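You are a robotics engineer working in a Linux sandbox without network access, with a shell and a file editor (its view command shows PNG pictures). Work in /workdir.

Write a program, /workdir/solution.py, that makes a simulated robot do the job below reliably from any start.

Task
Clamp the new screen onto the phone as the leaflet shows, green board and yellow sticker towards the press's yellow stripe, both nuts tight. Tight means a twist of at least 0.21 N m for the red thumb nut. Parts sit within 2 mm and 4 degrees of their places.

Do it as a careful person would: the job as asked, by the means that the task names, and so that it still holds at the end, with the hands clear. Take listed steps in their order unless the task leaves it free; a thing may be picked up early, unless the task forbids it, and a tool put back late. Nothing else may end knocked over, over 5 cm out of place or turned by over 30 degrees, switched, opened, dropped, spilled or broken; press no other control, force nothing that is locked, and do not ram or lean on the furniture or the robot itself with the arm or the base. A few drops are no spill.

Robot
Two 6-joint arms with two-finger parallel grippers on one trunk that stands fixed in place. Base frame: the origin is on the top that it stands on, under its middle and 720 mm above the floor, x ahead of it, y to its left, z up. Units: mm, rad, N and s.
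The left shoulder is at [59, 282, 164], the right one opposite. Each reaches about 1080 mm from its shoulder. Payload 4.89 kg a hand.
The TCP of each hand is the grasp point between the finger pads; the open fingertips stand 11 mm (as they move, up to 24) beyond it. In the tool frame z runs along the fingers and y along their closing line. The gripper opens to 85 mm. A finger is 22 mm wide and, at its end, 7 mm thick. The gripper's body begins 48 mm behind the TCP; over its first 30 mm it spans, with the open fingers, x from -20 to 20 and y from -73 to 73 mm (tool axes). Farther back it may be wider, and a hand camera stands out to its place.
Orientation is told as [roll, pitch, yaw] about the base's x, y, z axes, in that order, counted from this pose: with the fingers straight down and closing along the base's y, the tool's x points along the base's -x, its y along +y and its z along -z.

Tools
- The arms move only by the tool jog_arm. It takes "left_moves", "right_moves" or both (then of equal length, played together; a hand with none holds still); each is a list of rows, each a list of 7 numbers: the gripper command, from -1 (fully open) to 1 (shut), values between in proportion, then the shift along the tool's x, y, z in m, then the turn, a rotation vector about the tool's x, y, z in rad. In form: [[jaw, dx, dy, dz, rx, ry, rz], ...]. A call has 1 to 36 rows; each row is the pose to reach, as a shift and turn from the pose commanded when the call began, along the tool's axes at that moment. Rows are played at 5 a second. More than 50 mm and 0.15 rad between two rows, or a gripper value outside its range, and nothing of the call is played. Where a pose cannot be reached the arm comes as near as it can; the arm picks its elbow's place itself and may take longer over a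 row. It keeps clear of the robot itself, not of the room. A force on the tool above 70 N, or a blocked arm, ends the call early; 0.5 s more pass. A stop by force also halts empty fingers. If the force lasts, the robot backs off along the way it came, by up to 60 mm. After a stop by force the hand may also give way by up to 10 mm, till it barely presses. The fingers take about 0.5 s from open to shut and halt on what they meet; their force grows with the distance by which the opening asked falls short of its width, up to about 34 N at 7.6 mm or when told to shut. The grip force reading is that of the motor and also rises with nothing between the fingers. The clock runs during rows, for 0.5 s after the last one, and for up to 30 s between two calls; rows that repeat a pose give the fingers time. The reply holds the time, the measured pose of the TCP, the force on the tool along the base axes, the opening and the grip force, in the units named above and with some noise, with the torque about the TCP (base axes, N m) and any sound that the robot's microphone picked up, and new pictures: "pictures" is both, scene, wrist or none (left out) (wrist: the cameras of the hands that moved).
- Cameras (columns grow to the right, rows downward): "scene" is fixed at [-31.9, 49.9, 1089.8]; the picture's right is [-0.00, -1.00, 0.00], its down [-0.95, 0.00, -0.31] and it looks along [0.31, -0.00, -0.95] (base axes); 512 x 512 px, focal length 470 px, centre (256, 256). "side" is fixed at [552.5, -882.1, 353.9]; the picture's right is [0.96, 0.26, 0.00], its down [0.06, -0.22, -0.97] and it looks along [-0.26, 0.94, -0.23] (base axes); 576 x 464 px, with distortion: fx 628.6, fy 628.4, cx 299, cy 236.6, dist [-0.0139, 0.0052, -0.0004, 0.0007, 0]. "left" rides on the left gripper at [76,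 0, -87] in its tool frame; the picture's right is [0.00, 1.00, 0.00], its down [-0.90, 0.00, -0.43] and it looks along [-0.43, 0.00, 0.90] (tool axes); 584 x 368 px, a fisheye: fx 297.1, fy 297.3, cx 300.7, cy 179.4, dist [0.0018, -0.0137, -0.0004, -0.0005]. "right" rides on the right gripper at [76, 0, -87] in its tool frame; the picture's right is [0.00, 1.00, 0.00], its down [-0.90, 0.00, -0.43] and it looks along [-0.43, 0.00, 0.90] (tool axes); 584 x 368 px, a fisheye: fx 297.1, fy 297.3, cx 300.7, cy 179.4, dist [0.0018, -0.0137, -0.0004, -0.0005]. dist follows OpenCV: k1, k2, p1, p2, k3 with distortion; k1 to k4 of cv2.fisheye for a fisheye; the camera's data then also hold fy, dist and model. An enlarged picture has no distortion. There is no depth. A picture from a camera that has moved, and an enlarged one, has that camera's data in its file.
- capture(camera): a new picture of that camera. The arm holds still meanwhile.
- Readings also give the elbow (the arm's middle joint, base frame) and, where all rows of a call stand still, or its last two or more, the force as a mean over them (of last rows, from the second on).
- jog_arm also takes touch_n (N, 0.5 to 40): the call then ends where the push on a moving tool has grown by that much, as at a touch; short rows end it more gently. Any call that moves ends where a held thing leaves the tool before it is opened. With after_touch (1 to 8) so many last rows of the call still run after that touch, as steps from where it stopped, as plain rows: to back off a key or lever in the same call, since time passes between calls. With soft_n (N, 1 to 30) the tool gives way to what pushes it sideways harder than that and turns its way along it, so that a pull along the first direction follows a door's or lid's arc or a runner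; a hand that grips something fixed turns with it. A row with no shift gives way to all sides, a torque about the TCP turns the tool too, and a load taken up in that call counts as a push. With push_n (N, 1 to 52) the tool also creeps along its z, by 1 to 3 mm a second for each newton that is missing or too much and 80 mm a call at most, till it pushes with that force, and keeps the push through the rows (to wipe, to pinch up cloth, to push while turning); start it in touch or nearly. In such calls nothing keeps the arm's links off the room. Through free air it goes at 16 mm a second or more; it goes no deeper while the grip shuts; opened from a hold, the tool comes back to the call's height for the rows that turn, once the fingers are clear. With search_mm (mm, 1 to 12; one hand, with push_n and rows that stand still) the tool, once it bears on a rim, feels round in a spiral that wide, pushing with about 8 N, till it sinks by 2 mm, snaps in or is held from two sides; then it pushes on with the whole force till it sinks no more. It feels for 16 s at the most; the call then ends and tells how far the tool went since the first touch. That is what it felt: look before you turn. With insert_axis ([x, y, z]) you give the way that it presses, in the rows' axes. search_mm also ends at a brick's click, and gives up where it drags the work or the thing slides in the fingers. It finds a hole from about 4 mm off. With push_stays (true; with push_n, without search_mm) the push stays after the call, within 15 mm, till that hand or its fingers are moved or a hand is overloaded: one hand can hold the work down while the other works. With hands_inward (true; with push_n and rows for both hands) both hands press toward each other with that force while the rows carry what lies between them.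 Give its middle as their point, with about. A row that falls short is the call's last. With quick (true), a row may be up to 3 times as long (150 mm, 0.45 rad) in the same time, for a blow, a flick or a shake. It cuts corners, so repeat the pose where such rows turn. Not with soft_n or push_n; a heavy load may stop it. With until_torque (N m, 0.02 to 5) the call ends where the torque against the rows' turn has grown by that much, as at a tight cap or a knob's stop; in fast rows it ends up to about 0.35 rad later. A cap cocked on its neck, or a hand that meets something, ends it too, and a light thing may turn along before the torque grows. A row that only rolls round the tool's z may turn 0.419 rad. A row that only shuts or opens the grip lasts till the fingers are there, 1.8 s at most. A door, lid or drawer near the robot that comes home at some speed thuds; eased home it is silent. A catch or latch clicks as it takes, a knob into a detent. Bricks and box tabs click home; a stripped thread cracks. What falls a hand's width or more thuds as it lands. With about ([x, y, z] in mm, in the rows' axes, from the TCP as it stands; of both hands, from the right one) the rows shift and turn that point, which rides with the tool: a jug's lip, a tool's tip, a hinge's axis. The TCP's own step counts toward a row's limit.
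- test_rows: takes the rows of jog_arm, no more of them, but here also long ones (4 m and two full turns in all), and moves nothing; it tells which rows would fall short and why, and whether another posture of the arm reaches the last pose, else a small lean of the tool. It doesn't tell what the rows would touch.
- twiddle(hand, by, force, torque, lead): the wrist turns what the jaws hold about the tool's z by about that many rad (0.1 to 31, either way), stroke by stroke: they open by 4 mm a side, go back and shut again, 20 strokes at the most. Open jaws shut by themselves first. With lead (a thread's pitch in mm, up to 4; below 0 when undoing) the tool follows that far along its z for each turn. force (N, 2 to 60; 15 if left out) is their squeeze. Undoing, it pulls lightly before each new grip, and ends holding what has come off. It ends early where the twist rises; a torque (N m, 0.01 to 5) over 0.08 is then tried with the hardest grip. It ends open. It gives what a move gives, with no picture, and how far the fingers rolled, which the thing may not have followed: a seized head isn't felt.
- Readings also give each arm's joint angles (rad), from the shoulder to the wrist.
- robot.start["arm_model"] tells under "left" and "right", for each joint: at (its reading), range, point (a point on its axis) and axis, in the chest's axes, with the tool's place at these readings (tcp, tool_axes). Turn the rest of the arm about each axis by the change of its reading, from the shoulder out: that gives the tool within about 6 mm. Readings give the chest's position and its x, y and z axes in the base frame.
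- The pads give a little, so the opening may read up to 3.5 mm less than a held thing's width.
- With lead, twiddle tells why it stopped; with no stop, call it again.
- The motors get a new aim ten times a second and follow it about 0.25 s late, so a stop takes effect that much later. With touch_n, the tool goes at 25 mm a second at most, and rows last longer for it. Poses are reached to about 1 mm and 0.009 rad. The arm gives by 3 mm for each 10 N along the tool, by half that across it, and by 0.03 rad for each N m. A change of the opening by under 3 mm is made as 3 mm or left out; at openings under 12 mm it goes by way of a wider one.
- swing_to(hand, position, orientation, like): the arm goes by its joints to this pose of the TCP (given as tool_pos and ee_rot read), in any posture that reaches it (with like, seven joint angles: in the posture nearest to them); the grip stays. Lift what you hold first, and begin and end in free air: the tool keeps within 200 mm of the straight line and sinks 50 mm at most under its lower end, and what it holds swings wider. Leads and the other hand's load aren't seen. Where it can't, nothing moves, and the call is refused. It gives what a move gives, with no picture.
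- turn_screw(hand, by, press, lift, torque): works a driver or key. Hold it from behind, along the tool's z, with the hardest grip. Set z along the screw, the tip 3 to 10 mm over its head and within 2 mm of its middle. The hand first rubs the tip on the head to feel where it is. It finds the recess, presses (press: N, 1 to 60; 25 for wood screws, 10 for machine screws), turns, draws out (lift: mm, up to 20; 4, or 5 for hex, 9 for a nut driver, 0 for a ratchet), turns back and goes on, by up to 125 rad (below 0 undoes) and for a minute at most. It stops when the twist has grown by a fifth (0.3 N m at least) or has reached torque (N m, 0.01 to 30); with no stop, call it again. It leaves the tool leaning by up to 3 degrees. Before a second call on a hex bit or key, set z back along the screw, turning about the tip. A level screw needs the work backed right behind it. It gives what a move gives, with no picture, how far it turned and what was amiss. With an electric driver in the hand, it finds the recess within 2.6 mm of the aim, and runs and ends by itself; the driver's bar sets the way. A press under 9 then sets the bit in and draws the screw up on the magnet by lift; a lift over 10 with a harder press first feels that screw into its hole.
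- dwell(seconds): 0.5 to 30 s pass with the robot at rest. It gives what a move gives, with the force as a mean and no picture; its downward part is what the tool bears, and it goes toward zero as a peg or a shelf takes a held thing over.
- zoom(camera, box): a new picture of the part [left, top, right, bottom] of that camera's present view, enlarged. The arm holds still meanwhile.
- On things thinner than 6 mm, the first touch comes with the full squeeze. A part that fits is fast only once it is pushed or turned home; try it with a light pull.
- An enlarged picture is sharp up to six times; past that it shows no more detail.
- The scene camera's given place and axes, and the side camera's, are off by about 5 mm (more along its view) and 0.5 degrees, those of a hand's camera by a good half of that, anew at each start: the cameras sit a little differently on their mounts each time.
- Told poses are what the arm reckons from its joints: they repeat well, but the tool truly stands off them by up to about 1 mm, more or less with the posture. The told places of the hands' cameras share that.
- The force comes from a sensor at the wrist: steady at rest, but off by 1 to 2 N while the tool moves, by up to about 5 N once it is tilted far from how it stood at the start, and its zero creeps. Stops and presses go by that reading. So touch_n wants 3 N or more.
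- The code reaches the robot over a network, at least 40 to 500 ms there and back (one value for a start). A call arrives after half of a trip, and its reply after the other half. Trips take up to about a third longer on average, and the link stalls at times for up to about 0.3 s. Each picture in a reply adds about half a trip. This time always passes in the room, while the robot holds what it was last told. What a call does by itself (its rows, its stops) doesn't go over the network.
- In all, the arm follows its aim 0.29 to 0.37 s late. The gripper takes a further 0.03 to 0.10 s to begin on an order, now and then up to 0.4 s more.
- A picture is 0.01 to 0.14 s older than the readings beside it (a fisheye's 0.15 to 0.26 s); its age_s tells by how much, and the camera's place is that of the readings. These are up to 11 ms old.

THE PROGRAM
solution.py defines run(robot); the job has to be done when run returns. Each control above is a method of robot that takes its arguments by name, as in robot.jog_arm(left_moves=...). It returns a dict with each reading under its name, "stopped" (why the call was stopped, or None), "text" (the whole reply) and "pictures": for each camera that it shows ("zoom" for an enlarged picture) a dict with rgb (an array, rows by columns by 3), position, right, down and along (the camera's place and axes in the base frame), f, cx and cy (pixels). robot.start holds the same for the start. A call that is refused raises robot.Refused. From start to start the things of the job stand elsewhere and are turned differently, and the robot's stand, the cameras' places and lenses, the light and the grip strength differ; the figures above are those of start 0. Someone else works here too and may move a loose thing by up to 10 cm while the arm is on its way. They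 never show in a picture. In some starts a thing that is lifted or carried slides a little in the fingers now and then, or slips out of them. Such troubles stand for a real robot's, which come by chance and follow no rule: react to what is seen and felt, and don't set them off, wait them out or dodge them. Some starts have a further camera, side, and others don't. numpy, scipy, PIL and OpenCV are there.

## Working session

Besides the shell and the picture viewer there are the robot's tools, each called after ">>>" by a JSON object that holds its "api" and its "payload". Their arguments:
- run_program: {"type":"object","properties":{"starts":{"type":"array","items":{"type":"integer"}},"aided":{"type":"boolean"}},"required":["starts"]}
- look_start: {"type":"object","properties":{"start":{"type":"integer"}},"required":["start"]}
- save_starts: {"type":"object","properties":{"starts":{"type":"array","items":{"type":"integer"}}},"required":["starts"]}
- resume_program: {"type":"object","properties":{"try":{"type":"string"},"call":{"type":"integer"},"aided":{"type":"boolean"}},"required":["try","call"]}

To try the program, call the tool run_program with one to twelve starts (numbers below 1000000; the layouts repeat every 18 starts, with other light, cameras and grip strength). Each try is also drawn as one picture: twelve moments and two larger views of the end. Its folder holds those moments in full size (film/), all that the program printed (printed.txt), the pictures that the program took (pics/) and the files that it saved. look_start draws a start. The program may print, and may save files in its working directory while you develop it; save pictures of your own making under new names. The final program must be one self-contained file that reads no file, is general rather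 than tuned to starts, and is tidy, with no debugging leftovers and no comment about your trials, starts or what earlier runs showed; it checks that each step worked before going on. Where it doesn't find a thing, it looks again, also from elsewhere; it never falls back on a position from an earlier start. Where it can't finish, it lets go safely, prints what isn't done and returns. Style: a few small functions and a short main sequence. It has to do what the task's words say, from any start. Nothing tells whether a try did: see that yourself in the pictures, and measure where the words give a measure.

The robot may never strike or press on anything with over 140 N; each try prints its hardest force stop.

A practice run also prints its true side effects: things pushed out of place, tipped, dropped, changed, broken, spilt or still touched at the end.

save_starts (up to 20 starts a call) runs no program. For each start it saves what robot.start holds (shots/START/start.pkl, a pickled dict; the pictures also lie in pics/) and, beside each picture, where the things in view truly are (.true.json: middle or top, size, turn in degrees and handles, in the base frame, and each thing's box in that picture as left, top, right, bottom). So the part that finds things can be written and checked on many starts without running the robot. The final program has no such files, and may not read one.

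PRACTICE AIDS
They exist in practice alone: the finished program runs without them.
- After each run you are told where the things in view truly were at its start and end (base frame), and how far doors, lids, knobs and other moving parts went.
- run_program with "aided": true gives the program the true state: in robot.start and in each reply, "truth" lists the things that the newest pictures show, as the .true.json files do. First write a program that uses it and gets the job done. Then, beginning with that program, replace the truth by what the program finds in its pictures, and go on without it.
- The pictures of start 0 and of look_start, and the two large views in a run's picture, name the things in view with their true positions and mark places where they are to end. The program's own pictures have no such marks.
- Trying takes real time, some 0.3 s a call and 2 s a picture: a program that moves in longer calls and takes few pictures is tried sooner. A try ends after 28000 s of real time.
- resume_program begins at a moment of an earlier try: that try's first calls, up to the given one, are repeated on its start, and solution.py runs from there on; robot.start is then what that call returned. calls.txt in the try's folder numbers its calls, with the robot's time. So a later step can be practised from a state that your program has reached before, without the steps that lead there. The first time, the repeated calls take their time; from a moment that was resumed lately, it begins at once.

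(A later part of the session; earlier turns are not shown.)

```bash
cd /workdir && wc -l src/*.py && cat src/d_job.py
```

```text
  118 src/a_models.py
  198 src/b_vision.py
  144 src/c_arm.py
  787 src/d_job.py
 1247 total


# ---------------------------------------------------------------- the job

TRIES = 15  # how often a step is tried
HOVER = 135.0  # TCP height from which things are looked at; what is held then clears the studs
HIGH = 370.0  # TCP height that clears the leaflets
LYING = (8, 8, 1, 0.02, 0.02, 0.15)  # how well a spotted thing's pose is known
HELD = (3, 1, 2, 0.01, 0.08, 0.02)  # how a thing may shift in the fingers
SEATED = (1, 1, 3, 0.03, 0.03, 0.03)  # how a thing may lie off its seat
THREADED = (1, 1, 1, 0.003, 0.003, 0.01)  # how a nut may stand on its stud
SUPPORT = 0.45  # the share of a thing's outlines that a picture must bear out
OFF_CENTRE = 33.0  # the fingers pass between the brackets if they grip within this of the middle
BESIDE = pose(0, -95, HOVER)  # where, in the press's frame, a carried thing is turned and waits
NUDGES = [(0, 0), (0, 0), (1, 0), (-1, 0), (0, 1), (0, -1), (1, 1), (1, -1), (-1, 1), (-1, -1)]  # if it sticks
STEEP = 0.36  # a thing that leans sideways by more leaves room only for an upright finger at its foot
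CRAMPED = 170.0  # this near to an arm's base, no grip may reach a thing
SHOVE = 130.0  # far enough to push a thing past the brackets and a stud
SLANT = 0.87  # how far the hand may lean away from its camera, close above the mat
FLAT = np.pi / 4  # the angle from one flat of a nut to the next
STROKE = 3.5 * FLAT  # the wrist turns a nut from this twist to its opposite
SWING = 0.9  # hands that close within this of square to the press keep it from turning with its nuts
WIDE = NUT.width + 24  # an opening that leaves a nut room if the press shifts
TIGHT = 0.35  # N m that a nut is tightened to
ENOUGH = 0.23  # N m that will do where the grip gives way first

# How a thing may lie that has fallen onto or against another: height, roll and pitch.
STACKED = [(0, 0, 0), (14, 0, 0), (34, 0, 0), (48, 0, 0)]
LEANING = [(z, way * roll, way * pitch) for way in (1, -1) for z, roll, pitch in (
    (8, 0.28, 0), (20, 0.75, 0), (38, 0.3, 0), (8, 0, 0.13), (25, 0, 0.4), (52, 0, 0.4))]


def outline(thing, place, margin=0.0):
    length, width = thing.length + 2 * margin, thing.width + 2 * margin
    return moved(place, slab(length, width, 6 if thing.ways else width / 2, [0, thing.height]))


def alike(thing, seen, other):
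    """Of the poses in which a symmetrical thing looks as seen, the one nearest to other."""
    turn = numbers(inv(seen) @ other)[5]
    if thing.ways:
        turn = round(turn * thing.ways / (2 * np.pi)) * 2 * np.pi / thing.ways
    return seen @ pose(yaw=turn)


def flat(place):
    x, y, _, _, _, yaw = numbers(place)
    return pose(x, y, yaw=yaw)


def apart(one, other):
    return norm(one[:2, 3] - other[:2, 3])


def could_lie(thing, place):
    return -5 < outline(thing, place)[:, 2].min() < 52 and tilt(place) < (1.1 if thing.ways else 0.2)


def grip_height(thing, roll=0.0):
    """The TCP's height above a thing's underside: the fingers cover 5 mm of its side, if the mat lets them."""
    return fingertips(thing.width) + max(min(0.2 * thing.height, thing.height - 5), 10 * abs(roll) - 1)


def grip_on(thing, place, shift, yaw):
    """The hand's pose for a grip so far from a thing's middle. It leans with the thing, unless that is steep."""
    roll = numbers(place)[3]
    if abs(roll) < STEEP:
        return place @ pose(shift, 0, grip_height(thing, roll), yaw=yaw)
    foot = (thing.width * abs(np.sin(roll)) + thing.height * np.cos(roll)) / 2
    return place @ pose(shift, 0, thing.height / 2, -roll) @ pose(z=fingertips(thing.width) + 1.5 - foot, yaw=yaw)


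def standing_proud(thing, off):
    """How much higher than it should a thing stands that lies so far off its seat."""
    return outline(thing, off)[:, 2].max() - thing.height if thing.ways else off[2, 3] - THREAD * (thing is NUT)


def rim_above(z):
    """How far the brackets or studs that take a part stand above its seat at this height."""
    return (BRACKET_TOP if z < BRACKET_TOP else STUD_TOP) - z


def wind_up(arm, twist, height):
    """Roll an open hand back for a stroke and centre it on its nut. Returns the nut's height, if it shows."""
    arm.roll(twist)
    guess = pose(*arm.aim[:2, 3], height)
    view = arm.look(outline(NUT, guess, margin=4)).behind(arm.fingers())
    seen, support = max((fit([view], NUT, guess, THREADED, reach)[:2] for reach in (2, 4, 9)), key=lambda hit: hit[1])
    print("  nut", arm.side, fmt(inv(guess) @ seen), round(support, 2), round(height, 2))  # DBG
    if support < SUPPORT:
        return None
    arm.move(pose(*seen[:3, 3] + [0, 0, grip_height(NUT)], yaw=numbers(arm.aim)[5]))
    return seen[2, 3]


def fmt(m):  # DBG
    n = numbers(m)  # DBG
    return f"[{n[0]:.2f} {n[1]:.2f} {n[2]:.2f} | {np.degrees(n[3]):.2f} {np.degrees(n[4]):.2f} {np.degrees(n[5]):.2f}]"  # DBG


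def TRUTH(reply):  # DBG
    t = reply.get("truth") or []  # DBG
    TRUTH.p = ([e["yaw"] for e in t if e["name"] == "gold pressure bar"] or [getattr(TRUTH, "p", 0)])[0]  # DBG
    return [int((e["yaw"] - TRUTH.p) % 360) for e in sorted(t, key=lambda e: e["centre"][1]) if "red thumb" in e["name"] and e["centre"][2] > 50]  # DBG


class Job:
    """The two arms, and what is known of the bench and of the work done so far."""

    def __init__(self, robot):
        self.robot = robot
        self.arms = [Arm(robot, side) for side in ("left", "right")]
        self.arm = self.arms[1]
        self.press = pose(260, 0, 0)  # the bench in front of the robot, to steer by till the press is seen
        self.placed = []  # (thing, its seat in the press's frame)
        self.thing = self.held = None  # what the working hand holds, and its pose in that hand
        self.overviews = []
        self.emptied = []  # places that things have left since the overviews were taken
        self.to_tall = None  # over BENCH, the distance to the nearest big thing
        self.mishaps = 0  # how often the present step has gone wrong
        self.borne = np.zeros(2)  # the greatest twist that each hand has put on its nut

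    # ---- getting about

    def working_first(self):
        return sorted(self.arms, key=lambda arm: arm is not self.arm)

    def go(self, goal, arm=None):
        """Travel to a pose; where the arm falls short on the way, it goes round by the press."""
        arm, hub = arm or self.arm, self.press @ BESIDE
        for stops in ([goal], [arm.from_polar(*arm.polar(hub)[:3]), goal]):
            if all(arm.play(arm.route(stop, hub)) for stop in stops):
                return
            if arm.reply["stopped"]:
                break
        raise Trouble(f"the {arm.side} arm {arm.reply['stopped'] or 'could not get through'}")

    def rise(self):
        """Lift the hand straight up to the height that it travels at."""
        arm = self.arm
        arm.move(raised(arm.aim, max(HOVER - arm.aim[2, 3], 0)), 25)

    def park(self, arm, twist=0.0):
        """Fold an arm back behind its shoulder, where the other arm can reach past it."""
        self.go(arm.from_polar(540, arm.outward * 2.5, HIGH, twist=twist), arm)

    def use(self, arm):
        """Bring this arm out over the middle of the bench, and the other one away."""
        if arm is not self.arm:
            self.park(self.arm)
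            self.arm = arm
            self.go(arm.from_polar(*arm.polar(self.press)[:2], HIGH))

    def survey(self):
        """Two wide pictures of the bench from the working arm, looking out and looking back."""
        arm, views = self.arm, []
        for x, yaw in ((350, 0), (250, -arm.outward * 0.9 * np.pi)):
            self.go(pose(x, arm.outward * (120 - self.mishaps % 3 * 30), HIGH, yaw=yaw))
            views.append(arm.look())
        return views

    def scene(self):
        return View(self.robot.capture(camera="scene")["pictures"]["scene"])

    # ---- the press

    def start(self):
        """Survey the bench, and measure the press and each hand camera's mount."""
        for arm in self.arms:
            self.use(arm)
            for attempt in range(3):
                self.mishaps = attempt
                views = self.survey()
                if self.spot_press(views) and self.calibrate(views):
                    break
            else:
                raise Trouble("the press could not be measured")
            self.overviews += views
        taken = self.taken_up()
        paint(taken, moved(self.press, slab(PLATE.length + 30, PLATE.width + 30, 0, [0])), 0)
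        tall = cv2.morphologyEx(taken, cv2.MORPH_OPEN, np.ones((37, 37)))
        self.to_tall = distance_to(cv2.dilate(tall, np.ones((15, 15))) & taken)

    def taken_up(self):
        """A mask of the bench where no overview shows bare mat."""
        return (sum(view.colours(0)["mat"] for view in self.overviews) == 0).astype(np.uint8)

    def spot_press(self, views):
        """Place the press roughly, by its plate or else by the top of the stack on it. False if unseen."""
        thing, seat = ([(PLATE, np.eye(4))] + [entry for entry in self.placed if entry[0].ways])[-1]
        for tried in (views, [self.scene()]):
            found = [fit([view], thing, guess, (8, 8, 4, 0.01, 0.01, 0.1), 8)[:2]
                     for view in tried for _, guess in spot(view, thing, seat[2, 3])]
            print("  spot press", [(fmt(p), float(round(s, 2))) for p, s in found])  # DBG
            place, support = max(found, key=lambda hit: hit[1], default=(None, 0))
            if support > SUPPORT:
                self.press = flat(alike(thing, place, self.press @ seat) @ inv(seat))
                return True
        return False

    def calibrate(self, earlier):
        """Fit the press and the camera's mount together, to views from four sides."""
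        arm, press, views = self.arm, self.press, []
        stands = [press @ pose(x, 0, HOVER, yaw=yaw)
                  for x, yaw in ((-15, 0), (15, np.pi), (50, np.pi / 2), (-50, -np.pi / 2))]
        for stand in sorted(stands, key=lambda place: arm.polar(place)[5]):
            if abs(arm.polar(stand)[5]) < 2.95:
                self.go(stand)
                views.append(arm.look(outline(PLATE, press)))
                press, support, change = fit(views, EMPTY_PRESS, press, (8, 8, 0.01, 0.004, 0.004, 0.1), 12,
                                             camera_spread=(3, 3, 6, 0.006, 0.006, 0.006))
                print("cal", arm.side, fmt(press), round(support, 2), fmt(arm.mount @ change))  # DBG
                if support < 0.6:
                    return False
                press[2, 3], arm.mount = 0, arm.mount @ change
                for view in views + earlier:
                    view.camera = view.camera @ change
        self.press = flat(press)
        return True

    def covers(self):
        """The solids that may hide the press from the hand camera."""
        things = [(thing, self.press @ seat) for thing, seat in self.placed]
        if self.thing:
            things.append((self.thing, self.arm.pose @ self.held))
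        return self.arm.fingers() + [outline(*entry) for entry in things]

    def backdrop(self, thing):
        """The solids against which a thing shows no outline."""
        return [moved(self.press, face.points) for face in brackets()] if thing is SCREEN else []

    def on_press(self, points):
        return (abs(moved(inv(self.press), points)[..., :2]) < [PLATE.length / 2, PLATE.width / 2]).all(-1).any()

    def fit_press(self, view, shift):
        """The press's pose in a picture, if it lies within shift (mm) of where it was."""
        press, support, _ = fit([view.behind(self.covers())], EMPTY_PRESS, self.press,
                                (shift / 2, shift / 2, 0.4, 0.002, 0.002, shift / 200), shift + 1)
        print("  press", fmt(inv(self.press) @ press), round(support, 2))  # DBG
        return press if support > 0.6 else None

    def measure_press(self, stand):
        """Measure the press from this hand pose in its own frame, following it if it has moved."""
        for attempt in range(4):
            self.go(self.press @ stand)
            view = self.arm.look(outline(PLATE, self.press))
            press = self.fit_press(view, 10 if attempt else 5)
            if press is not None:
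                shift, self.press = apart(press, self.press), flat(press)
                if shift < 3:
                    return view
            elif attempt:
                self.spot_press(self.survey())
        raise Trouble("the press could not be measured")

    # ---- picking a part up

    def sightings(self, thing):
        """Places where the thing may lie, each with its picture; then new pictures are taken."""
        yield from self.spotted(thing, self.overviews)
        self.overviews, self.emptied = [], []
        for arm in self.working_first():
            self.use(arm)
            views = self.survey()
            self.overviews += views
            yield from self.spotted(thing, views)
        yield from self.spotted(thing, [self.scene()])

    def spotted(self, thing, views):
        found = [(score, place, view) for view in views for score, place in spot(view, thing)]
        tried, least = list(self.emptied), 0.25 if thing.ways or self.mishaps > 1 else 0.4
        for score, place, view in sorted(found, key=lambda hit: -hit[0]):
            if score > least and self.loose(thing, place) and all(apart(place, other) > 25 for other in tried):
                tried.append(place)
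                least = max(least, 0.6 * score)
                print("  sighting", fmt(place), round(score, 2))  # DBG
                yield place, view

    def loose(self, thing, place):
        """Whether a sighting can be of a loose part, not of a fitted one or of something big."""
        fitted = any(other.name == thing.name and apart(place, self.press @ seat) < 24 for other, seat in self.placed)
        middle = place[:3, 3]
        return at(self.to_tall, middle)[0] > 8 and not fitted and (self.mishaps or not self.on_press(middle))

    def locate(self, view, thing, near):
        """The thing's pose in a picture, about there, or None. After a mishap it need not lie flat."""
        guesses = [near]
        slides = (0, 15, -15) if thing is BAR else (0,)  # its end may lie outside the picture
        for z, roll, pitch in (STACKED + LEANING * (thing.ways > 0)) if self.mishaps else [(near[2, 3], 0, 0)]:
            guesses += [guess @ pose(x, roll=roll, pitch=pitch) for _, guess in spot(view, thing, z) for x in slides
                        if apart(guess, near) < 160 and self.loose(thing, guess)]
        fits = [fit([view], thing, guess, LYING, reach)[:2] for guess in guesses for reach in (3, 8)]
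        fits = [(support - tilt(seen) / 5 - abs(seen[2, 3]) / 300 - apart(seen, near) / 500, seen)
                for seen, support in fits
                if support > SUPPORT + tilt(seen) / 8 and self.loose(thing, seen) and could_lie(thing, seen)]
< truncated lines 302-492 >
... 0), (5, SLANT - np.pi / 2, thing.width + 20)):
                above = place @ pose(z=45, pitch=lean) @ hold
                if not arm.move(above):
                    raise Trouble(f"the {thing.name} could not be turned over")
                arm.move(raised(above, z - 45), 1.5, touch_n=4)
                print("  slant", fmt(inv(place) @ arm.pose @ inv(hold)), arm.read("contact_force"), arm.read("gripper_width"))  # DBG
                arm.jaws(opening)
                arm.look()  # DBG
                arm.move(above, 10)

    # ---- carrying a part and putting it in

    def in_hand(self):
        """Measure the held thing's pose in the hand anew. Returns the picture."""
        arm, thing = self.arm, self.thing
        if not arm.holds(thing.width):
            raise Trouble(f"the {thing.name} is not in the fingers")
        view = arm.look(outline(thing, arm.pose @ self.held))
        clear = view.behind(self.backdrop(thing) if thing.ways else arm.fingers())
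        pivot = pose(z=-fingertips(thing.width) + 2)
        slides = [pivot @ pose(x, 0, z, 0, pitch) @ inv(pivot)
                  for pitch in (0, 0.15, -0.15, 0.35, -0.35) for x, z in ((0, 0), (4, 0), (-4, 0), (0, -3))]
        best, most = None, 0.0
        for slide in slides:
            seen, support, _ = fit([clear], thing, arm.pose @ slide @ self.held, HELD, 2 + thing.length / 50,
                                   squeeze=0.05 if "pad" in thing.name else 1e-6)
            if support > most + 0.03:
                best, most = seen, support
            if most > (0.7 if thing.ways else 0.55):
                break
        if most < SUPPORT:
            raise Trouble(f"the {thing.name} does not show in the fingers as it should")
        self.held = alike(thing, inv(arm.pose) @ best, self.held)
        print("  in hand", fmt(self.held), round(most, 2), arm.read("gripper_width"), "" if slide is slides[0] else "multi")  # DBG
        return view

    def easier_way(self, seat):
        """The held thing's seat, turned the way that suits the wrist if it fits both ways round."""
        def effort(way):
            twist = self.arm.polar(self.press @ way @ inv(self.held))[5]
            return abs(twist - self.arm.twist) + 10 * (abs(twist) > 2.6)

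        return min(seat, seat @ pose(yaw=np.pi), key=effort) if self.thing.ways == 2 else seat

    def put(self, seat):
        """Lower the held thing onto its seat; it stays in the fingers."""
        arm, thing = self.arm, self.thing
        seat, z = self.easier_way(seat), seat[2, 3]
        rim, depth = rim_above(z), THREAD * (thing is NUT)
        self.measure_press(BESIDE @ flat(seat @ inv(self.held)))
        self.check_hold()
        arm.move(self.press @ seat @ pose(z=HOVER - z + self.held[2, 3]) @ inv(self.held))
        for nudge in NUDGES:
            arm.move(self.press @ seat @ pose(z=rim + 6) @ inv(self.held), 15)
            view = self.check_hold()
            if not thing.ways:
                view = arm.look(outline(PLATE, self.press))
            press = None if thing is BAR else self.fit_press(view, 1.5)
            place = (self.press if press is None else press) @ seat
            arm.move(place @ pose(*nudge, rim + 2) @ inv(self.held))
            arm.move(place @ pose(*nudge, depth - 1) @ inv(self.held), 1.5, touch_n=8 if thing.ways else 4)
            self.in_hand()
            off = inv(place) @ arm.pose @ self.held
            print("  down", not arm.reply["stopped"], fmt(off), arm.read("contact_force"), arm.read("torque"))  # DBG
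            if standing_proud(thing, off) < min(rim - 2, 5.5):
                return
            arm.move(raised(arm.aim, rim + 6 - off[2, 3]), 8)
        raise Trouble(f"the {thing.name} did not go into its place")

    def check_hold(self):
        """Measure the hold, which has to leave the hand clear of brackets and studs."""
        view = self.in_hand()
        if abs(self.held[0, 3]) > OFF_CENTRE or tilt(self.held) > 0.2:
            raise Trouble(f"the {self.thing.name} needs a better grip")
        return view

    def release(self):
        self.arm.jaws(self.thing.width + 12)
        self.thing = self.held = None
        self.rise()

    def lay_down(self, places):
        """Lower what the hand holds onto the mat at the barest of these places, which also sets it level."""
        arm, thing = self.arm, self.thing
        room = distance_to(self.taken_up())
        spine = np.linspace(-1, 1, 5)[:, None] * [(thing.length - thing.width) / 2, 0, 0]
        hold = inv(flat(self.held))
        places.sort(key=lambda place: apart(place, arm.aim) / 30 + abs(arm.polar(place @ hold)[5])
                    - min(at(room, moved(place, spine)).min() - thing.width / 2, 35))
        for place in places[:20]:
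            goal = raised(place @ hold, fingertips(thing.width) + 2.5)
            if self.can_reach(goal):
                self.go(raised(goal, HOVER - goal[2, 3]))
                if arm.move(raised(goal, 10), 5, touch_n=10):
                    arm.move(goal, 1.5, touch_n=10)
                print("  laid", fmt(arm.pose), arm.read("contact_force"))  # DBG
                if arm.aim[2, 3] < max(goal[2, 3], -self.held[2, 3]) + 5:
                    break
                self.rise()
                if not arm.holds_anything():
                    break

    def let_go(self):
        """Leave the hand empty and above everything."""
        arm = self.arm
        for _ in range(3):
            if self.thing and arm.holds_anything():
                with suppress(Trouble):
                    self.rise()
                    self.lay_down([pose(x, y, yaw=numbers(self.press)[5] + way * np.pi / 2)
                                   for x, y, way in product(range(150, 430, 20), range(-200, 300, 20), range(4))])
                    self.release()
        self.thing = self.held = None
        if arm.opening == 0:
            arm.jaws(NUT.width)
        self.rise()

    def seen_on(self, thing, seat):
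        """Look at a thing in the press. Returns how it lies off its seat, or None if it is not there."""
        arm = self.arm
        guesses = [seat @ pose(z=z) for z in (0, 3, 6, 9)] + [seat @ pose(yaw=np.pi)] * (thing.ways == 1)
        stand = pose(z=HOVER) @ flat(inv(self.press) @ arm.aim)
        for shift in ((-15, 0), (0, 25), (0, -25)):
            self.measure_press(stand @ pose(*shift))
            view = arm.look(outline(thing, self.press @ seat)).behind(arm.fingers() + self.backdrop(thing))
            seen, support = max((fit([view], thing, self.press @ guess, SEATED, 2)[:2] for guess in guesses),
                                key=lambda hit: hit[1])
            off = alike(thing, inv(self.press @ seat) @ seen, np.eye(4))
            print("  seated", fmt(off), round(support, 2))  # DBG
            if support > SUPPORT + 0.12 and norm(off[:2, 3]) < 2.5 and abs(numbers(off)[5]) < 0.07:
                return off
        return None

    def in_place(self, thing, seat):
        off = self.seen_on(thing, seat)
        return off is not None and standing_proud(thing, off) < min(rim_above(seat[2, 3]) - 1, 6)

    def fell_in(self, thing, seat):
        """Whether the thing lies in its place although the step went wrong."""
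        with suppress(Trouble):
            self.go(self.press @ pose(z=HOVER) @ flat(seat))
            if not thing.ways or shows_mark(self.arm.look(), thing, self.press @ seat):
                return self.in_place(thing, seat)
        return False

    def install(self, thing, x, z):
        """One step of the leaflet, tried again after a mishap."""
        seat = pose(x, 0, z, yaw=np.pi * (x < 0))
        for attempt in range(TRIES):
            self.mishaps = attempt
            try:
                self.pick(thing)
                self.put(seat)
                self.release()
                if self.in_place(thing, seat):
                    break
                raise Trouble(f"the {thing.name} does not lie in its place")
            except (Trouble, self.robot.Refused) as trouble:
                print(f"Mishap: {trouble}.")
                print("  TROUBLE", trouble, self.arm.reply["stopped"])  # DBG
                self.let_go()
                if self.fell_in(thing, seat):
                    break
                self.overviews = []
        else:
            raise Trouble(f"the {thing.name} could not be fitted")
        self.placed.append((thing, seat))
        if thing is NUT:
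            self.run_down(seat)

    # ---- the nuts

    def reach_nut(self, seat):
        """Lower the open fingers about a nut on its stud. Returns its height above its seat."""
        arm = self.arm
        arm.opening = NUT.width + 12
        self.rise()
        self.go(self.press @ pose(z=HOVER) @ flat(seat) @ pose(-15))
        for _ in range(3):
            off = self.seen_on(NUT, seat)
            if off is not None and arm.move(self.press @ raised(seat, off[2, 3] + grip_height(NUT)), 5, touch_n=8):
                return off[2, 3]
            self.rise()
        raise Trouble("the fingers did not get about a nut")

    def run_down(self, seat):
        """Spin a nut down its stud to one flat short of its seat. Counting flats is finer than looking."""
        arm, gap = self.arm, THREAD
        self.reach_nut(seat)
        for _ in range(16):
            seen = wind_up(arm, STROKE, seat[2, 3] + gap)
            if seen is None:
                self.reach_nut(seat)
                continue
            gap = np.clip(gap, seen - seat[2, 3] - 1, seen - seat[2, 3] + 1)
            turn = min((round(gap / PITCH * 8) - 1) * FLAT, 2 * STROKE)
            if turn <= 0:
                return
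            arm.jaws(0)
            arm.roll(STROKE - turn, PITCH, until_torque=0.25)
            print("  stroke", not arm.reply["stopped"], round(turn, 2), arm.read("contact_force"), arm.read("torque"), TRUTH(arm.reply))  # DBG
            gap -= (STROKE - arm.twist) / (2 * np.pi) * PITCH
            arm.jaws(NUT.width + 12)
        raise Trouble("a nut does not run down its stud")

    def both(self, opening, steps):
        """Give both hands this opening and each a small step, in one call."""
        goals, rows = [], {}
        for arm, (shift, turn) in zip(self.arms, steps):
            arm.opening = opening
            goals.append(pose(*shift) @ arm.aim @ pose(z=-PITCH * turn / (2 * np.pi), yaw=-turn))
            rows.update(arm.rows(goals[-1:] * 2))
        reply = self.robot.jog_arm(**rows)
        for arm, goal in zip(self.arms, goals):
            arm.arrived(reply, goal)

    def readings(self, name):
        return np.array([arm.read(name) for arm in self.arms])

    def turn_nuts(self):
        """One stroke of both hands. True if both nuts resisted early in it.

        A nut resists if it bears the full twist, or pries the fingers apart with its corners.
        """
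        still = [((0, 0, 0), 0)] * 2
        self.both(WIDE, still)
        rest, zero = self.readings("contact_force"), self.readings("torque")[:, 2]
        self.both(0, still)
        self.both(0, [((0, 0, -1.5), 0)] * 2)
        narrowest, given, rolled, resists = NUT.width, 0.0, np.zeros(2), np.zeros(2, bool)
        log = []  # DBG
        while not resists.all() and rolled.max() < 2 * SWING and np.ptp(rolled) < FLAT:
            if not all(arm.holds(NUT.width) for arm in self.arms):
                self.both(WIDE, still)
                raise Trouble("a nut is not between the fingers")
            twist, width = self.readings("torque")[:, 2] - zero, self.readings("gripper_width")
            narrowest, self.borne = np.minimum(narrowest, width), np.maximum(self.borne, twist)
            resists |= (twist > TIGHT) | ((width > narrowest + 1) & (self.borne > ENOUGH))
            log.append((twist, width, norm(self.readings("contact_force") - rest - [0, 0, 3], axis=1) > 6, TRUTH(self.arm.reply)[::-1]))  # DBG
            turns = np.where(twist < 0.15, 0.1, 0.04) * ~resists
            strain = (self.readings("contact_force") - rest - [0, 0, 3]).clip(-4, 4)
            shifts = (given + 0.08 * strain).clip(-1.5, 1.5) - given  # the hands give way, but only a little
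            self.both(0, zip(shifts, turns))
            rolled, given = rolled + turns, given + shifts
        for k in (0, 1):  # DBG
            print("  both", "+-"[k], resists[k], rolled[k].round(2), " ".join(f"{t[k] * 100:.0f}" + "~" * int(c[k]) + (f"/{w[k]}" if w[k] > 28 else "") for t, w, c, _ in log), log[0][3][k:k + 1], TRUTH(self.arm.reply)[::-1][k:k + 1], given[k].round(1))  # DBG
        self.both(WIDE, still)
        return resists.all() and rolled.max() < 1.5 * FLAT

    def turn_home(self):
        """Turn both nuts at once, one in each hand, till they resist two strokes running."""
        nuts = sorted((self.press @ seat for thing, seat in self.placed if thing is NUT), key=lambda nut: -nut[1, 3])
        height = nuts[0][2, 3]
        self.rise()
        for arm in self.working_first():
            nut, arm.opening = nuts[self.arms.index(arm)], WIDE
            self.go(arm.from_polar(*arm.polar(nut)[:2], HOVER), arm)
            if not arm.move(raised(arm.aim, height + grip_height(NUT) - HOVER), 5, touch_n=8):
                raise Trouble("the fingers did not get about a nut")
        firm = 0
        for _ in range(8):
            for arm, nut in zip(self.arms, nuts):  # each camera swings over its own end of the press
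                if wind_up(arm, arm.polar(nut @ pose(yaw=np.pi + SWING))[5], height) is None:
                    raise Trouble("a nut does not show between the fingers")
            firm = firm + 1 if self.turn_nuts() else 0
            if firm == 2:
                return
        raise Trouble("the nuts do not resist")

    def tighten(self):
        """The last step, tried again from a new look at the press after a mishap."""
        for _ in range(4):
            try:
                return self.turn_home()
            except Trouble as trouble:
                print(f"Mishap: {trouble}.")
                self.withdraw()
                self.measure_press(pose(-15, 0, HOVER))
        raise Trouble("the nuts did not get tight")

    def withdraw(self):
        """Let go, and take both hands away."""
        for arm in self.working_first():
            self.arm = arm
            with suppress(Trouble, self.robot.Refused):
                self.let_go()
                self.park(arm, arm.twist)


def run(robot):
    job = Job(robot)
    try:
        job.start()
        for thing, x, z in STEPS:
            print("=====", thing.name, job.arm.reply["time"])  # DBG
            job.install(thing, x, z)
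        job.tighten()
        print(f"Done: the screen is clamped, and the nuts bore {job.borne[0]:.2f} and {job.borne[1]:.2f} N m.")
    except (Trouble, robot.Refused) as trouble:
        left = [f"fit the {thing.name}" for thing, _, _ in STEPS[len(job.placed):]] + ["tighten the nuts"]
        print(f"Stopped: {trouble}. Not done: {', '.join(left)}.")
    job.withdraw()
```

```bash
cd /workdir && cat src/c_arm.py && cat final.sh ex.sh && ls exp
```

```text
# ---------------------------------------------------------------- moving

TOOL_AXES = np.array([-1.0, 1.0, -1.0])  # the tool's axes, as signs of the hand frame's
WRIST_OFFSET = 138.0  # how far the TCP lies beside the plane that an arm swings in
JOINT_STEPS = np.array([0.5, 0.5, 0.5, 0.002, 0.002, 0.005])  # the miss that the motors' steps explain
OPEN = 85.0


def fingertips(opening):
    """How far the fingertips stand beyond the TCP."""
    return np.interp(opening, [22, 30, 44, 58, 72, 85], [24.5, 24.1, 22.2, 19.8, 16.0, 11.2])


def line(start, goal, step=40.0):
    """Poses along a straight line, one for each row."""
    shift = goal[:3, 3] - start[:3, 3]
    turn = Rotation.from_matrix(start[:3, :3].T @ goal[:3, :3]).as_rotvec()
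    poses = []
    for part in np.linspace(0, 1, int(max(norm(shift) / step, norm(turn) / 0.12)) + 2)[1:]:
        poses.append(pose(*start[:3, 3] + part * shift))
        poses[-1][:3, :3] = start[:3, :3] @ Rotation.from_rotvec(part * turn).as_matrix()
    return poses


class Arm:
    """One arm, with its gripper and hand camera."""

    def __init__(self, robot, side):
        self.robot, self.side, self.reply = robot, side, robot.start
        self.outward = 1 if side == "left" else -1
        self.base = np.array(robot.start["arm_model"][side]["point"][0][:2])
        self.lens = robot.start["pictures"][side]
        self.mount = inv(self.pose) @ camera_pose(self.lens)
        self.aim, self.opening = self.pose, OPEN

    def read(self, name):
        return np.array(self.reply[f"{self.side}_{name}"])

    @property
    def pose(self):
        return pose(*self.read("tool_pos"), *self.read("ee_rot"))

    @property
    def twist(self):
        return self.polar(self.aim)[5]

    def rows(self, poses):
        rows, last = [], np.zeros(3)
        for target in poses:
            step = inv(self.aim) @ target
            turn = Rotation.from_matrix(step[:3, :3]).as_rotvec()
            last = min(turn, turn * (1 - 2 * np.pi / (norm(turn) + 1e-9)), key=lambda t: norm(t - last))
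            rows.append(np.r_[1 - 2 * self.opening / OPEN, step[:3, 3] * TOOL_AXES / 1000, last * TOOL_AXES].tolist())
        return {f"{self.side}_moves": rows}

    def reaches(self, poses):
        some = poses[::-(len(poses) // 30 + 1)][::-1]
        return "every row is in reach" in self.robot.test_rows(**self.rows(some))["text"]

    def play(self, poses, **options):
        """Run through the poses. False if the arm was stopped or fell short."""
        chunks = [poses[first:first + 24] for first in range(0, len(poses), 24)]
        return all(self.arrived(self.robot.jog_arm(**self.rows(chunk), **options), chunk[-1]) for chunk in chunks)

    def arrived(self, reply, goal):
        """Take in the reply to a move. False if the arm was stopped or fell short."""
        self.reply = reply
        miss = numbers(inv(goal) @ self.pose)
        if reply["stopped"] or norm(miss[:3]) > 4 or norm(miss[3:]) > 0.04:
            self.aim = self.pose
            return False
        # Rows count from the commanded pose, which is not told: it is reckoned from the misses.
        self.aim = goal @ pose(*miss - 0.75 * miss.clip(-JOINT_STEPS, JOINT_STEPS))
        return True

    def move(self, goal, step=40.0, **options):
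        return self.play(line(self.aim, goal, step) + [goal], **options)

    def roll(self, twist, lead=0.0, **options):
        """Roll the hand about its own axis to this twist, following a thread of that lead."""
        by = twist - self.twist
        turns = [*np.linspace(0, by, int(abs(by) / 0.4) + 2)[1:], by]
        return self.play([self.aim @ pose(z=lead * turn / (2 * np.pi), yaw=turn) for turn in turns], **options)

    def jaws(self, opening):
        self.opening = min(opening, OPEN)
        self.play([self.aim] * 3)

    def holds(self, width):
        return -5 < self.read("gripper_width") - width < 3

    def holds_anything(self):
        self.jaws(0)
        return self.read("gripper_width") > 2

    def polar(self, place):
        """Distance and bearing from the arm's base, height, tilt, and the last joint's twist."""
        x, y, z, roll, pitch, yaw = numbers(place) - [*self.base, 0, 0, 0, 0]
        distance, bearing = np.hypot(x, y), np.arctan2(y, x)
        return np.array([distance, bearing, z, roll, pitch, wrap(yaw - self.heading(distance, bearing))])

    def heading(self, distance, bearing):
        return bearing + self.outward * np.arcsin(min(WRIST_OFFSET / distance, 1))

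    def from_polar(self, distance, bearing, z, roll=0.0, pitch=0.0, twist=0.0):
        x, y = self.base + distance * np.array([np.cos(bearing), np.sin(bearing)])
        return pose(x, y, z, roll, pitch, twist + self.heading(distance, bearing))

    def route(self, goal, hub):
        """Poses that lead up, round the arm's base and down. Wide turns are made over the hub."""
        start, end, middle = self.polar(self.aim), self.polar(goal), self.polar(hub)
        twist = start[5].clip(-2.75, 2.75)
        stops = [start, np.r_[start[:5], twist], end.copy(), end]
        if abs(end[5] - twist) > 0.6:
            stops[2:2] = [np.r_[middle[:5], twist], np.r_[middle[:5], end[5]]]
        for stop in stops[1:-1]:
            stop[2] = max(start[2], end[2])
        poses = []
        for a, b in zip(stops, stops[1:]):
            span = abs(b - a)
            length = norm([span[0], span[1] * max(a[0], b[0]), span[2]])
            count = int(max(length / 32, (span[3:].sum() + 1.5 * span[1] + span[0] / 400) / 0.13) + 0.98)
            poses += [self.from_polar(*a + (b - a) * k / count) for k in range(1, count + 1)]
            poses += poses[-1:] * (count > 0)
        return poses + [goal]

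    def look(self, points=None):
        """A picture from the hand camera, enlarged on these points if any are given."""
        camera = self.pose @ self.mount
        if points is None:
            return View(self.robot.capture(camera=self.side)["pictures"][self.side], camera)
        pixels = View(self.lens, camera).project(points)
        size = np.array(self.lens["rgb"].shape[1::-1])
        low, high = (pixels.min(0) - 18).clip(0, size - 60), (pixels.max(0) + 18).clip(60, size)
        box = [int(edge) for edge in (*low, *high)]
        return View(self.robot.zoom(camera=self.side, box=box)["pictures"]["zoom"], camera)

    def fingers(self):
        """The two fingers as convex solids in the base frame."""
        gap = self.read("gripper_width") / 2
        return [moved(self.pose, np.r_[slab(22, 7, 0, [2 - fingertips(2 * gap)], 0, side * (gap + 3.5)),
                                       slab(26, 14, 0, [-4], 0, side * (gap + 7)),
                                       slab(36, 50, 0, [25, 45], 0, side * (gap + 20))]) for side in (1, -1)]
cd /workdir; cat src/a_models.py src/b_vision.py src/c_arm.py src/d_job.py | grep -v "# DBG" | python3 -c "
import sys,re
open('/workdir/solution.py','w').write(re.sub(r'\n{4,}','\n\n\n',sys.stdin.read()))"; python3 -c "import solution"
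cd /workdir; cat src/a_models.py src/b_vision.py src/c_arm.py src/d_job.py exp/h.py $(for e in "$@"; do echo exp/$e.py; done) > solution.py; python3 -c "import solution"
bar.py
c.py
drop.py
e1.py
e10.py
e11.py
e12.py
e13.py
e14.py
e15.py
e16.py
e17.py
e18.py
e19.py
e2.py
e3.py
e4.py
e5.py
e6.py
e7.py
e8.py
e9.py
edge.py
h.py
lab2.py
mk.py
n.py
nutlib.py
q92.py
r.py
r101.py
r111.py
r113.py
r63.py
r91.py
r92.py
t.py
t1.py
t2.py
t3.py
t4.py
t5.py
v.py
w.py
```

```bash
cd /workdir && sed -n 300,495p src/d_job.py; cat exp/r.py exp/h.py
```

```text
        """The shape and pose of a round part if it lies there on its rim or upside down, else None."""
        near = pose(*near[:2, 3], max(near[2, 3], 0))
        view = self.arm.look(outline(thing, near, margin=20)).behind(self.arm.fingers())
        best, most = None, 0.65
        for shape in [thing] + [shape for shape in FALLEN if shape.name == thing.name]:
            steps = product(np.arange(6) * np.pi / 6, (0, 6, -6)) if shape.ways else [(0, 0)]
            for (yaw, x), reach in product(steps, (4, 10)):
                seen, support, _ = fit([view], shape, near @ pose(yaw=yaw) @ pose(x), LYING, reach)
                score = support - tilt(seen) - abs(seen[2, 3] - near[2, 3]) / 30
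                if score > 0.5:  # DBG
                    print("  posture", shape.quarters, round(score, 2), fmt(seen))  # DBG
                if score > most:
                    best, most = (shape, seen) if shape.quarters else None, score
                if most > 0.85:
                    return best
        return best

    def plate_in_way(self, thing, grip):
        """Whether a finger would stand on the press's plate in this grip."""
        tips = moved(grip, slab(22, thing.width + 28, 0, [-fingertips(thing.width)]))
        return self.on_press(tips[tips[:, 2] < PLATE.height - 1.5])

    def grips(self, arm, thing, place, view):
        """(cost, hand pose) of each way to grip the thing, those with most room about them first."""
        others = cv2.morphologyEx(1 - view.colours(0)["mat"], cv2.MORPH_OPEN, np.ones((2, 2)))
        eye, own = view.camera[:3, 3], outline(thing, place, margin=3)
        paint(others, eye + (own - eye) * eye[2] / (eye[2] - own[:, 2:]), 0)
        to_any = distance_to(others)
        studs = moved(self.press, np.array([[x, 0, 0] for x in STUDS]))[:, :2]
        ranked = []
        for shift in (0, 15, -15, 30, -30, 48, -48) if thing.length > thing.width else (0,):
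            for yaw in np.arange(0, 2 * np.pi, np.pi if thing.ways else np.pi / 12):
                grip = grip_on(thing, place, shift, yaw)
                fingers = moved(grip, slab(22, thing.width + 28, 0, [0]))
                body = moved(grip, np.array([[0, 66, 0], [0, -66, 0], [-85, 0, 0]]))
                twist = arm.polar(grip)[5]
                cost = (abs(shift) / 3 + 20 * (abs(shift) > OFF_CENTRE) + abs(twist) + 2 * abs(twist - arm.twist)
                        + 3 * (5 - at(to_any, fingers)).clip(0).sum()
                        + 60 * self.plate_in_way(thing, grip)
                        + 0.5 * (35 - at(self.to_tall, body)).clip(0).sum()
                        + 2 * (28 - norm(body[:2, None, :2] - studs, axis=2)).clip(0).sum())
                if abs(twist) < 2.9:  # chance varies the choice when a step keeps going wrong
                    ranked.append((cost + np.random.uniform(0, 15 * max(self.mishaps - 1, 0)), grip))
        return sorted(ranked, key=lambda pair: pair[0])

    def can_reach(self, goal):
        above = raised(goal, HOVER - goal[2, 3])
        return self.arm.reaches(self.arm.route(above, self.press @ BESIDE) + line(above, goal))

    def plan_grip(self, thing, place, view):
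        """Choose the arm and a grip that it can reach; awkward grips come last."""
        def effort(arm):
            distance = arm.polar(place)[0]
            return distance - 150 * (arm is self.arm) + 1000 * (distance < 290)

        for low, high in ((0, 30), (30, np.inf)):
            for arm in sorted(self.arms, key=effort):
                for cost, grip in self.grips(arm, thing, place, view)[:16]:
                    if low <= cost < high:
                        self.use(arm)
                        if arm.aim[2, 3] > HIGH - 50:  # lower down it reaches farther
                            self.go(arm.from_polar(*arm.polar(self.press @ BESIDE)[:3], twist=arm.twist))
                        if self.can_reach(grip):
                            print("  plan", arm.side, round(cost), round((inv(place) @ grip)[0, 3]))  # DBG
                            return grip
        return None

    def approach(self, thing, place, view):
        """Close in on a sighting, looking again on the way. Returns the thing as it lies, its pose and the grip."""
        for _ in range(6):
            on_mat = outline(thing, place)[:, 2].min() < PLATE.height / 2
            if on_mat and (abs(numbers(place)[3]) > STEEP or tilt(place) > 0.6):
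                place = self.shove(thing, place)
            grip = self.plan_grip(thing, place, view)
            if grip is None:
                near, far = sorted(self.arms, key=lambda arm: arm.polar(place)[0])
                if not thing.ways or near.polar(place)[0] > CRAMPED:
                    return None
                self.use(far)
                place = self.shove(thing, place, inward=True)
                continue
            arm = self.arm
            arm.opening = thing.width + 14
            self.go(raised(grip, HOVER - grip[2, 3]))
            view = arm.look()
            seen = self.locate(view, thing, place)
            fallen = not (thing.ways or thing.quarters) and self.fallen(thing, place if seen is None else seen)
            if fallen:
                thing, place = fallen
                continue
            if seen is None:
                return None
            change, hold, place = numbers(inv(place) @ seen), inv(place) @ grip, seen
            if norm(change[:3]) > 14 or norm(change[3:]) > 0.15:
                continue
            if self.mishaps and thing.ways and self.plate_in_way(thing, place @ hold):
                place = self.shove(thing, place)
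                continue
            arm.move(place @ hold @ pose(z=35))
            seen, support, _ = fit([arm.look(outline(thing, place))], thing, place, LYING, 3)
            print("  low", fmt(seen), round(support, 2))  # DBG
            if support > (0.55 if self.mishaps else 0.7) and apart(seen, place) < 3:  # else it may be on the move
                seen = alike(thing, seen, place)
                return thing, seen, seen @ hold
            self.rise()
        return None

    def room_ahead(self, thing, way):
        """How far a thing can be shoved along its x without pushing another one far."""
        taken = cv2.morphologyEx(self.taken_up(), cv2.MORPH_OPEN, np.ones((5, 5)))
        paint(taken, outline(PLATE, self.press, margin=20), 0)
        front = np.linspace(-0.4, 0.4, 7)[:, None] * [0, thing.width, 0] + [thing.length / 2, 0, 0]
        blocked = (run for run in np.arange(20, SHOVE, 10) if at(taken, moved(way @ pose(run), front)).any())
        return min(next(blocked, SHOVE) + 30, SHOVE)

    def shove(self, thing, place, inward=False):
        """Push a thing by its end to give the fingers room. Returns its new place.

        It goes away from the press; inward, it goes toward it, and the hand leans clear of the other arm.
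        """
        arm, lean = self.arm, 0.45 * inward
        way = flat(place) @ pose(yaw=np.pi * ((place[:2, 0] @ (place - self.press)[:2, 3] < 0) != inward))
        arm.opening = 0
        for gap in (18, 10):
            start = way @ pose(-thing.length / 2 - gap, 0, max(place[2, 3] - 2, 1.5) + 11 * lean)
            start = pose(*thing.height * place[:2, 2]) @ start @ pose(yaw=np.pi / 2)
            start = min(start, start @ pose(yaw=np.pi), key=lambda hand: abs(arm.polar(hand)[5]))
            start = start @ pose(pitch=-lean) @ pose(z=fingertips(0))
            self.rise()
            self.go(raised(start, HOVER - start[2, 3]))
            if not arm.move(start, 4, touch_n=4):
                arm.move(raised(arm.aim, 2))
            print("  hook", fmt(inv(start) @ arm.pose), arm.read("contact_force"))  # DBG
            if arm.aim[2, 3] - fingertips(0) < outline(thing, place)[:, 2].max() - 1:  # low enough to catch it
                print("  room", self.room_ahead(thing, way), self.room_ahead(thing, way @ pose(yaw=np.pi)))  # DBG
                arm.move(pose(*self.room_ahead(thing, way) * way[:2, 0]) @ arm.aim, 6, touch_n=11)
                break
        print("  pulled", fmt(inv(start) @ arm.pose), arm.read("contact_force"))  # DBG
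        shift = (arm.aim - start)[:2, 3]
        self.rise()
        return pose(*0.9 * shift) @ flat(place)

    def pick(self, thing):
        """Find the thing, grip it and lift it."""
        for sighting, view in self.sightings(thing):
            found = self.approach(thing, sighting, view)
            if found:
                break
        else:
            raise Trouble(f"the {thing.name} was not found")
        arm, (thing, place, grip) = self.arm, found
        self.emptied += [sighting, place]
        if arm.move(grip @ pose(z=20)):
            arm.move(grip, 4, touch_n=6)
        if arm.aim[2, 3] > grip[2, 3] + 1.5:
            if self.mishaps and thing.ways:
                self.shove(thing, place)
            raise Trouble(f"the fingers met something beside the {thing.name}")
        span = np.ptp(outline(thing, inv(grip) @ place)[:, 1])
        arm.jaws(span - 9)  # fingers that shut on nothing would reach down into the mat
        print("  grip", fmt(inv(arm.pose) @ place), arm.read("gripper_width"), arm.read("grip_force"), arm.read("contact_force"))  # DBG
        if not arm.holds(span):
            arm.jaws(thing.width + 14)
            raise Trouble(f"the fingers missed the {thing.name}")
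        arm.jaws(0)
        self.thing, self.held = thing, inv(arm.pose) @ place
        if not thing.ways:
            self.held = alike(thing, self.held, np.eye(4))
        self.in_hand()
        away = 25 * grip[:2, 3] / norm(grip[:2, 3]) * (norm(grip[:2, 3]) < 150)  # from the camera's post
        low = raised(arm.aim, 22)
        arm.play(line(arm.aim, low, 12) + line(low, pose(*away) @ low))
        self.rise()
        if thing.quarters:
            self.turn_over()
            raise Trouble(f"the {thing.name} had to be turned over")
        self.check_hold()

    def turn_over(self):
        """Set the held round part down beside the press, and right it by quarter turns, gripping it aslant."""
        arm, thing = self.arm, self.thing
        self.lay_down([self.press @ pose(x, -125, yaw=yaw) for x in range(-150, 151, 25) for yaw in (0, np.pi)])
        place = pose(*(arm.pose @ self.held)[:2, 3], yaw=numbers(arm.pose)[5])
        self.release()
        for middle in [thing.height / 2, thing.width / 2][:thing.quarters]:
            hold = pose(1.3 * middle - 15.5, 0, fingertips(thing.width) - 3)  # a finger's corner just clears the mat
            for z, lean, opening in ((middle, SLANT, 0), (5, SLANT - np.pi / 2, thing.width + 20)):
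                above = place @ pose(z=45, pitch=lean) @ hold
                if not arm.move(above):
                    raise Trouble(f"the {thing.name} could not be turned over")
                arm.move(raised(above, z - 45), 1.5, touch_n=4)
                print("  slant", fmt(inv(place) @ arm.pose @ inv(hold)), arm.read("contact_force"), arm.read("gripper_width"))  # DBG
                arm.jaws(opening)
                arm.look()  # DBG
                arm.move(above, 10)



_pick = Job.pick


def run(robot):
    job = load_at(robot, STATE, SIDE)
    job.arm.opening = 0
    first = [True]

    def pick(self, thing):
        if first:
            first.pop()
            raise Trouble("slipped")
        return _pick(self, thing)
    Job.pick = pick
    carry_on(job, UPTO)
    job.withdraw()


# ---- practice harness
import pickle, os, builtins


def print(*a, **k):
    with open("log.txt", "a") as f:
        builtins.print(*a, file=f)
    if str(a[0]).startswith(("Done", "Stopped", "Mishap", "!")):
        builtins.print(*a)


KNOWN = {"head pan, tilt", "hardest press of base, trunk or arm so far", "stops so far", "stopped", "text", "time", "pictures", "truth", "fingers rolled", "strokes", "zoom", "capture", "taken", "enlarged"}


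class Counting:
    def __init__(self, robot, count=0):
        self._robot, self.count = robot, count
        self.start, self.Refused = robot.start, robot.Refused

    def __getattr__(self, name):
        def call(**kw):
            self.count += 1
            reply = getattr(self._robot, name)(**kw)
            if reply.get("stopped") and "asked" not in reply["stopped"]:
                print("  STOP", self.count, name, reply["stopped"])
            hp = str(reply.get("hardest press of base, trunk or arm so far"))
            if hp != "None" and hp != self.__dict__.get("hp"):
                self.hp = hp
                print("-> arm press", self.count, hp[:150])
            for key in reply:
                if name not in ("zoom", "capture", "test_rows") and key not in KNOWN and not key.startswith(("left_", "right_", "chest", "left joints", "right joints")):
                    print("  KEY", self.count, name, key, str(reply[key])[:200])
            return reply
        return call


def save(job, name):
    robot = job.robot
    job.robot = job.arms[0].robot = job.arms[1].robot = None
    views = job.overviews
    job.overviews = [(v.data, v.camera) for v in views]
    state = dict(job.__dict__); state["arms"] = [a.__dict__ for a in job.arms]; state["arm"] = job.arms.index(job.arm)
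    state["placed"] = [(t.name, s) for t, s in job.placed]; state["thing"] = job.thing and job.thing.name
    pickle.dump((robot.count, state), open(f"state_{name}.pkl", "wb"))
    job.overviews = views
    job.robot = job.arms[0].robot = job.arms[1].robot = robot
    print("saved", name, "at call", robot.count)


def load(robot, path):
    count, state = pickle.load(open(path, "rb"))
    robot = Counting(robot, count)
    job = Job.__new__(Job); job.mishaps = 0; job.borne = np.zeros(2); job.__dict__.update(state); job.robot = robot
    things = {t.name: t for t, _, _ in STEPS}
    job.arms = []
    for d in state["arms"]:
        a = Arm.__new__(Arm); a.__dict__.update(d); a.robot = robot; job.arms.append(a)
    job.arm = job.arms[state["arm"]]
    job.overviews = [View(*v) for v in state["overviews"]]
    job.placed = [(things[n], s) for n, s in state["placed"]]; job.thing = things.get(state["thing"])
    return job


_install, _tighten, _run = Job.install, Job.tighten, run


def install(self, *a, **k):
    save(self, len(self.placed))
    return _install(self, *a, **k)


def tighten(self, *a, **k):
    save(self, len(self.placed))
    return _tighten(self, *a, **k)


Job.install, Job.tighten = install, tighten


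def find_state(robot):
    import glob
    for f in sorted(glob.glob("/workdir/runs/*/state_*.pkl"), reverse=True):
        c, st = pickle.load(open(f, "rb"))
        r = st["arms"][st["arm"]]["reply"]
        if abs(r["time"] - robot.start["time"]) < 6 and all(norm(np.subtract(r[k + "_tool_pos"], robot.start[k + "_tool_pos"])) < 3 for k in ("left", "right")):
            print("state", f, c); return f


def carry_on(job, upto=10):
    try:
        for thing, x, z in STEPS[len(job.placed):upto]:
            print("=====", thing.name, job.arm.reply["time"])
            job.install(thing, x, z)
        if upto > 9:
            job.tighten()
        print("Done")
    except Trouble as t:
        print("Stopped", t)


def run(robot):
    if robot.start["time"] > 1:
        job = load(robot, find_state(robot))
        carry_on(job, globals().get("UPTO", 10))
        job.withdraw()
    else:
        _run(Counting(robot))


def load_at(robot, path, side):
    job = load(robot, path)
    for a in job.arms:
        a.reply = robot.start; a.aim = a.pose; a.opening = min(85.0, float(a.read("gripper_width")))
    job.arm = job.arms[side == "right"]
    return job
```

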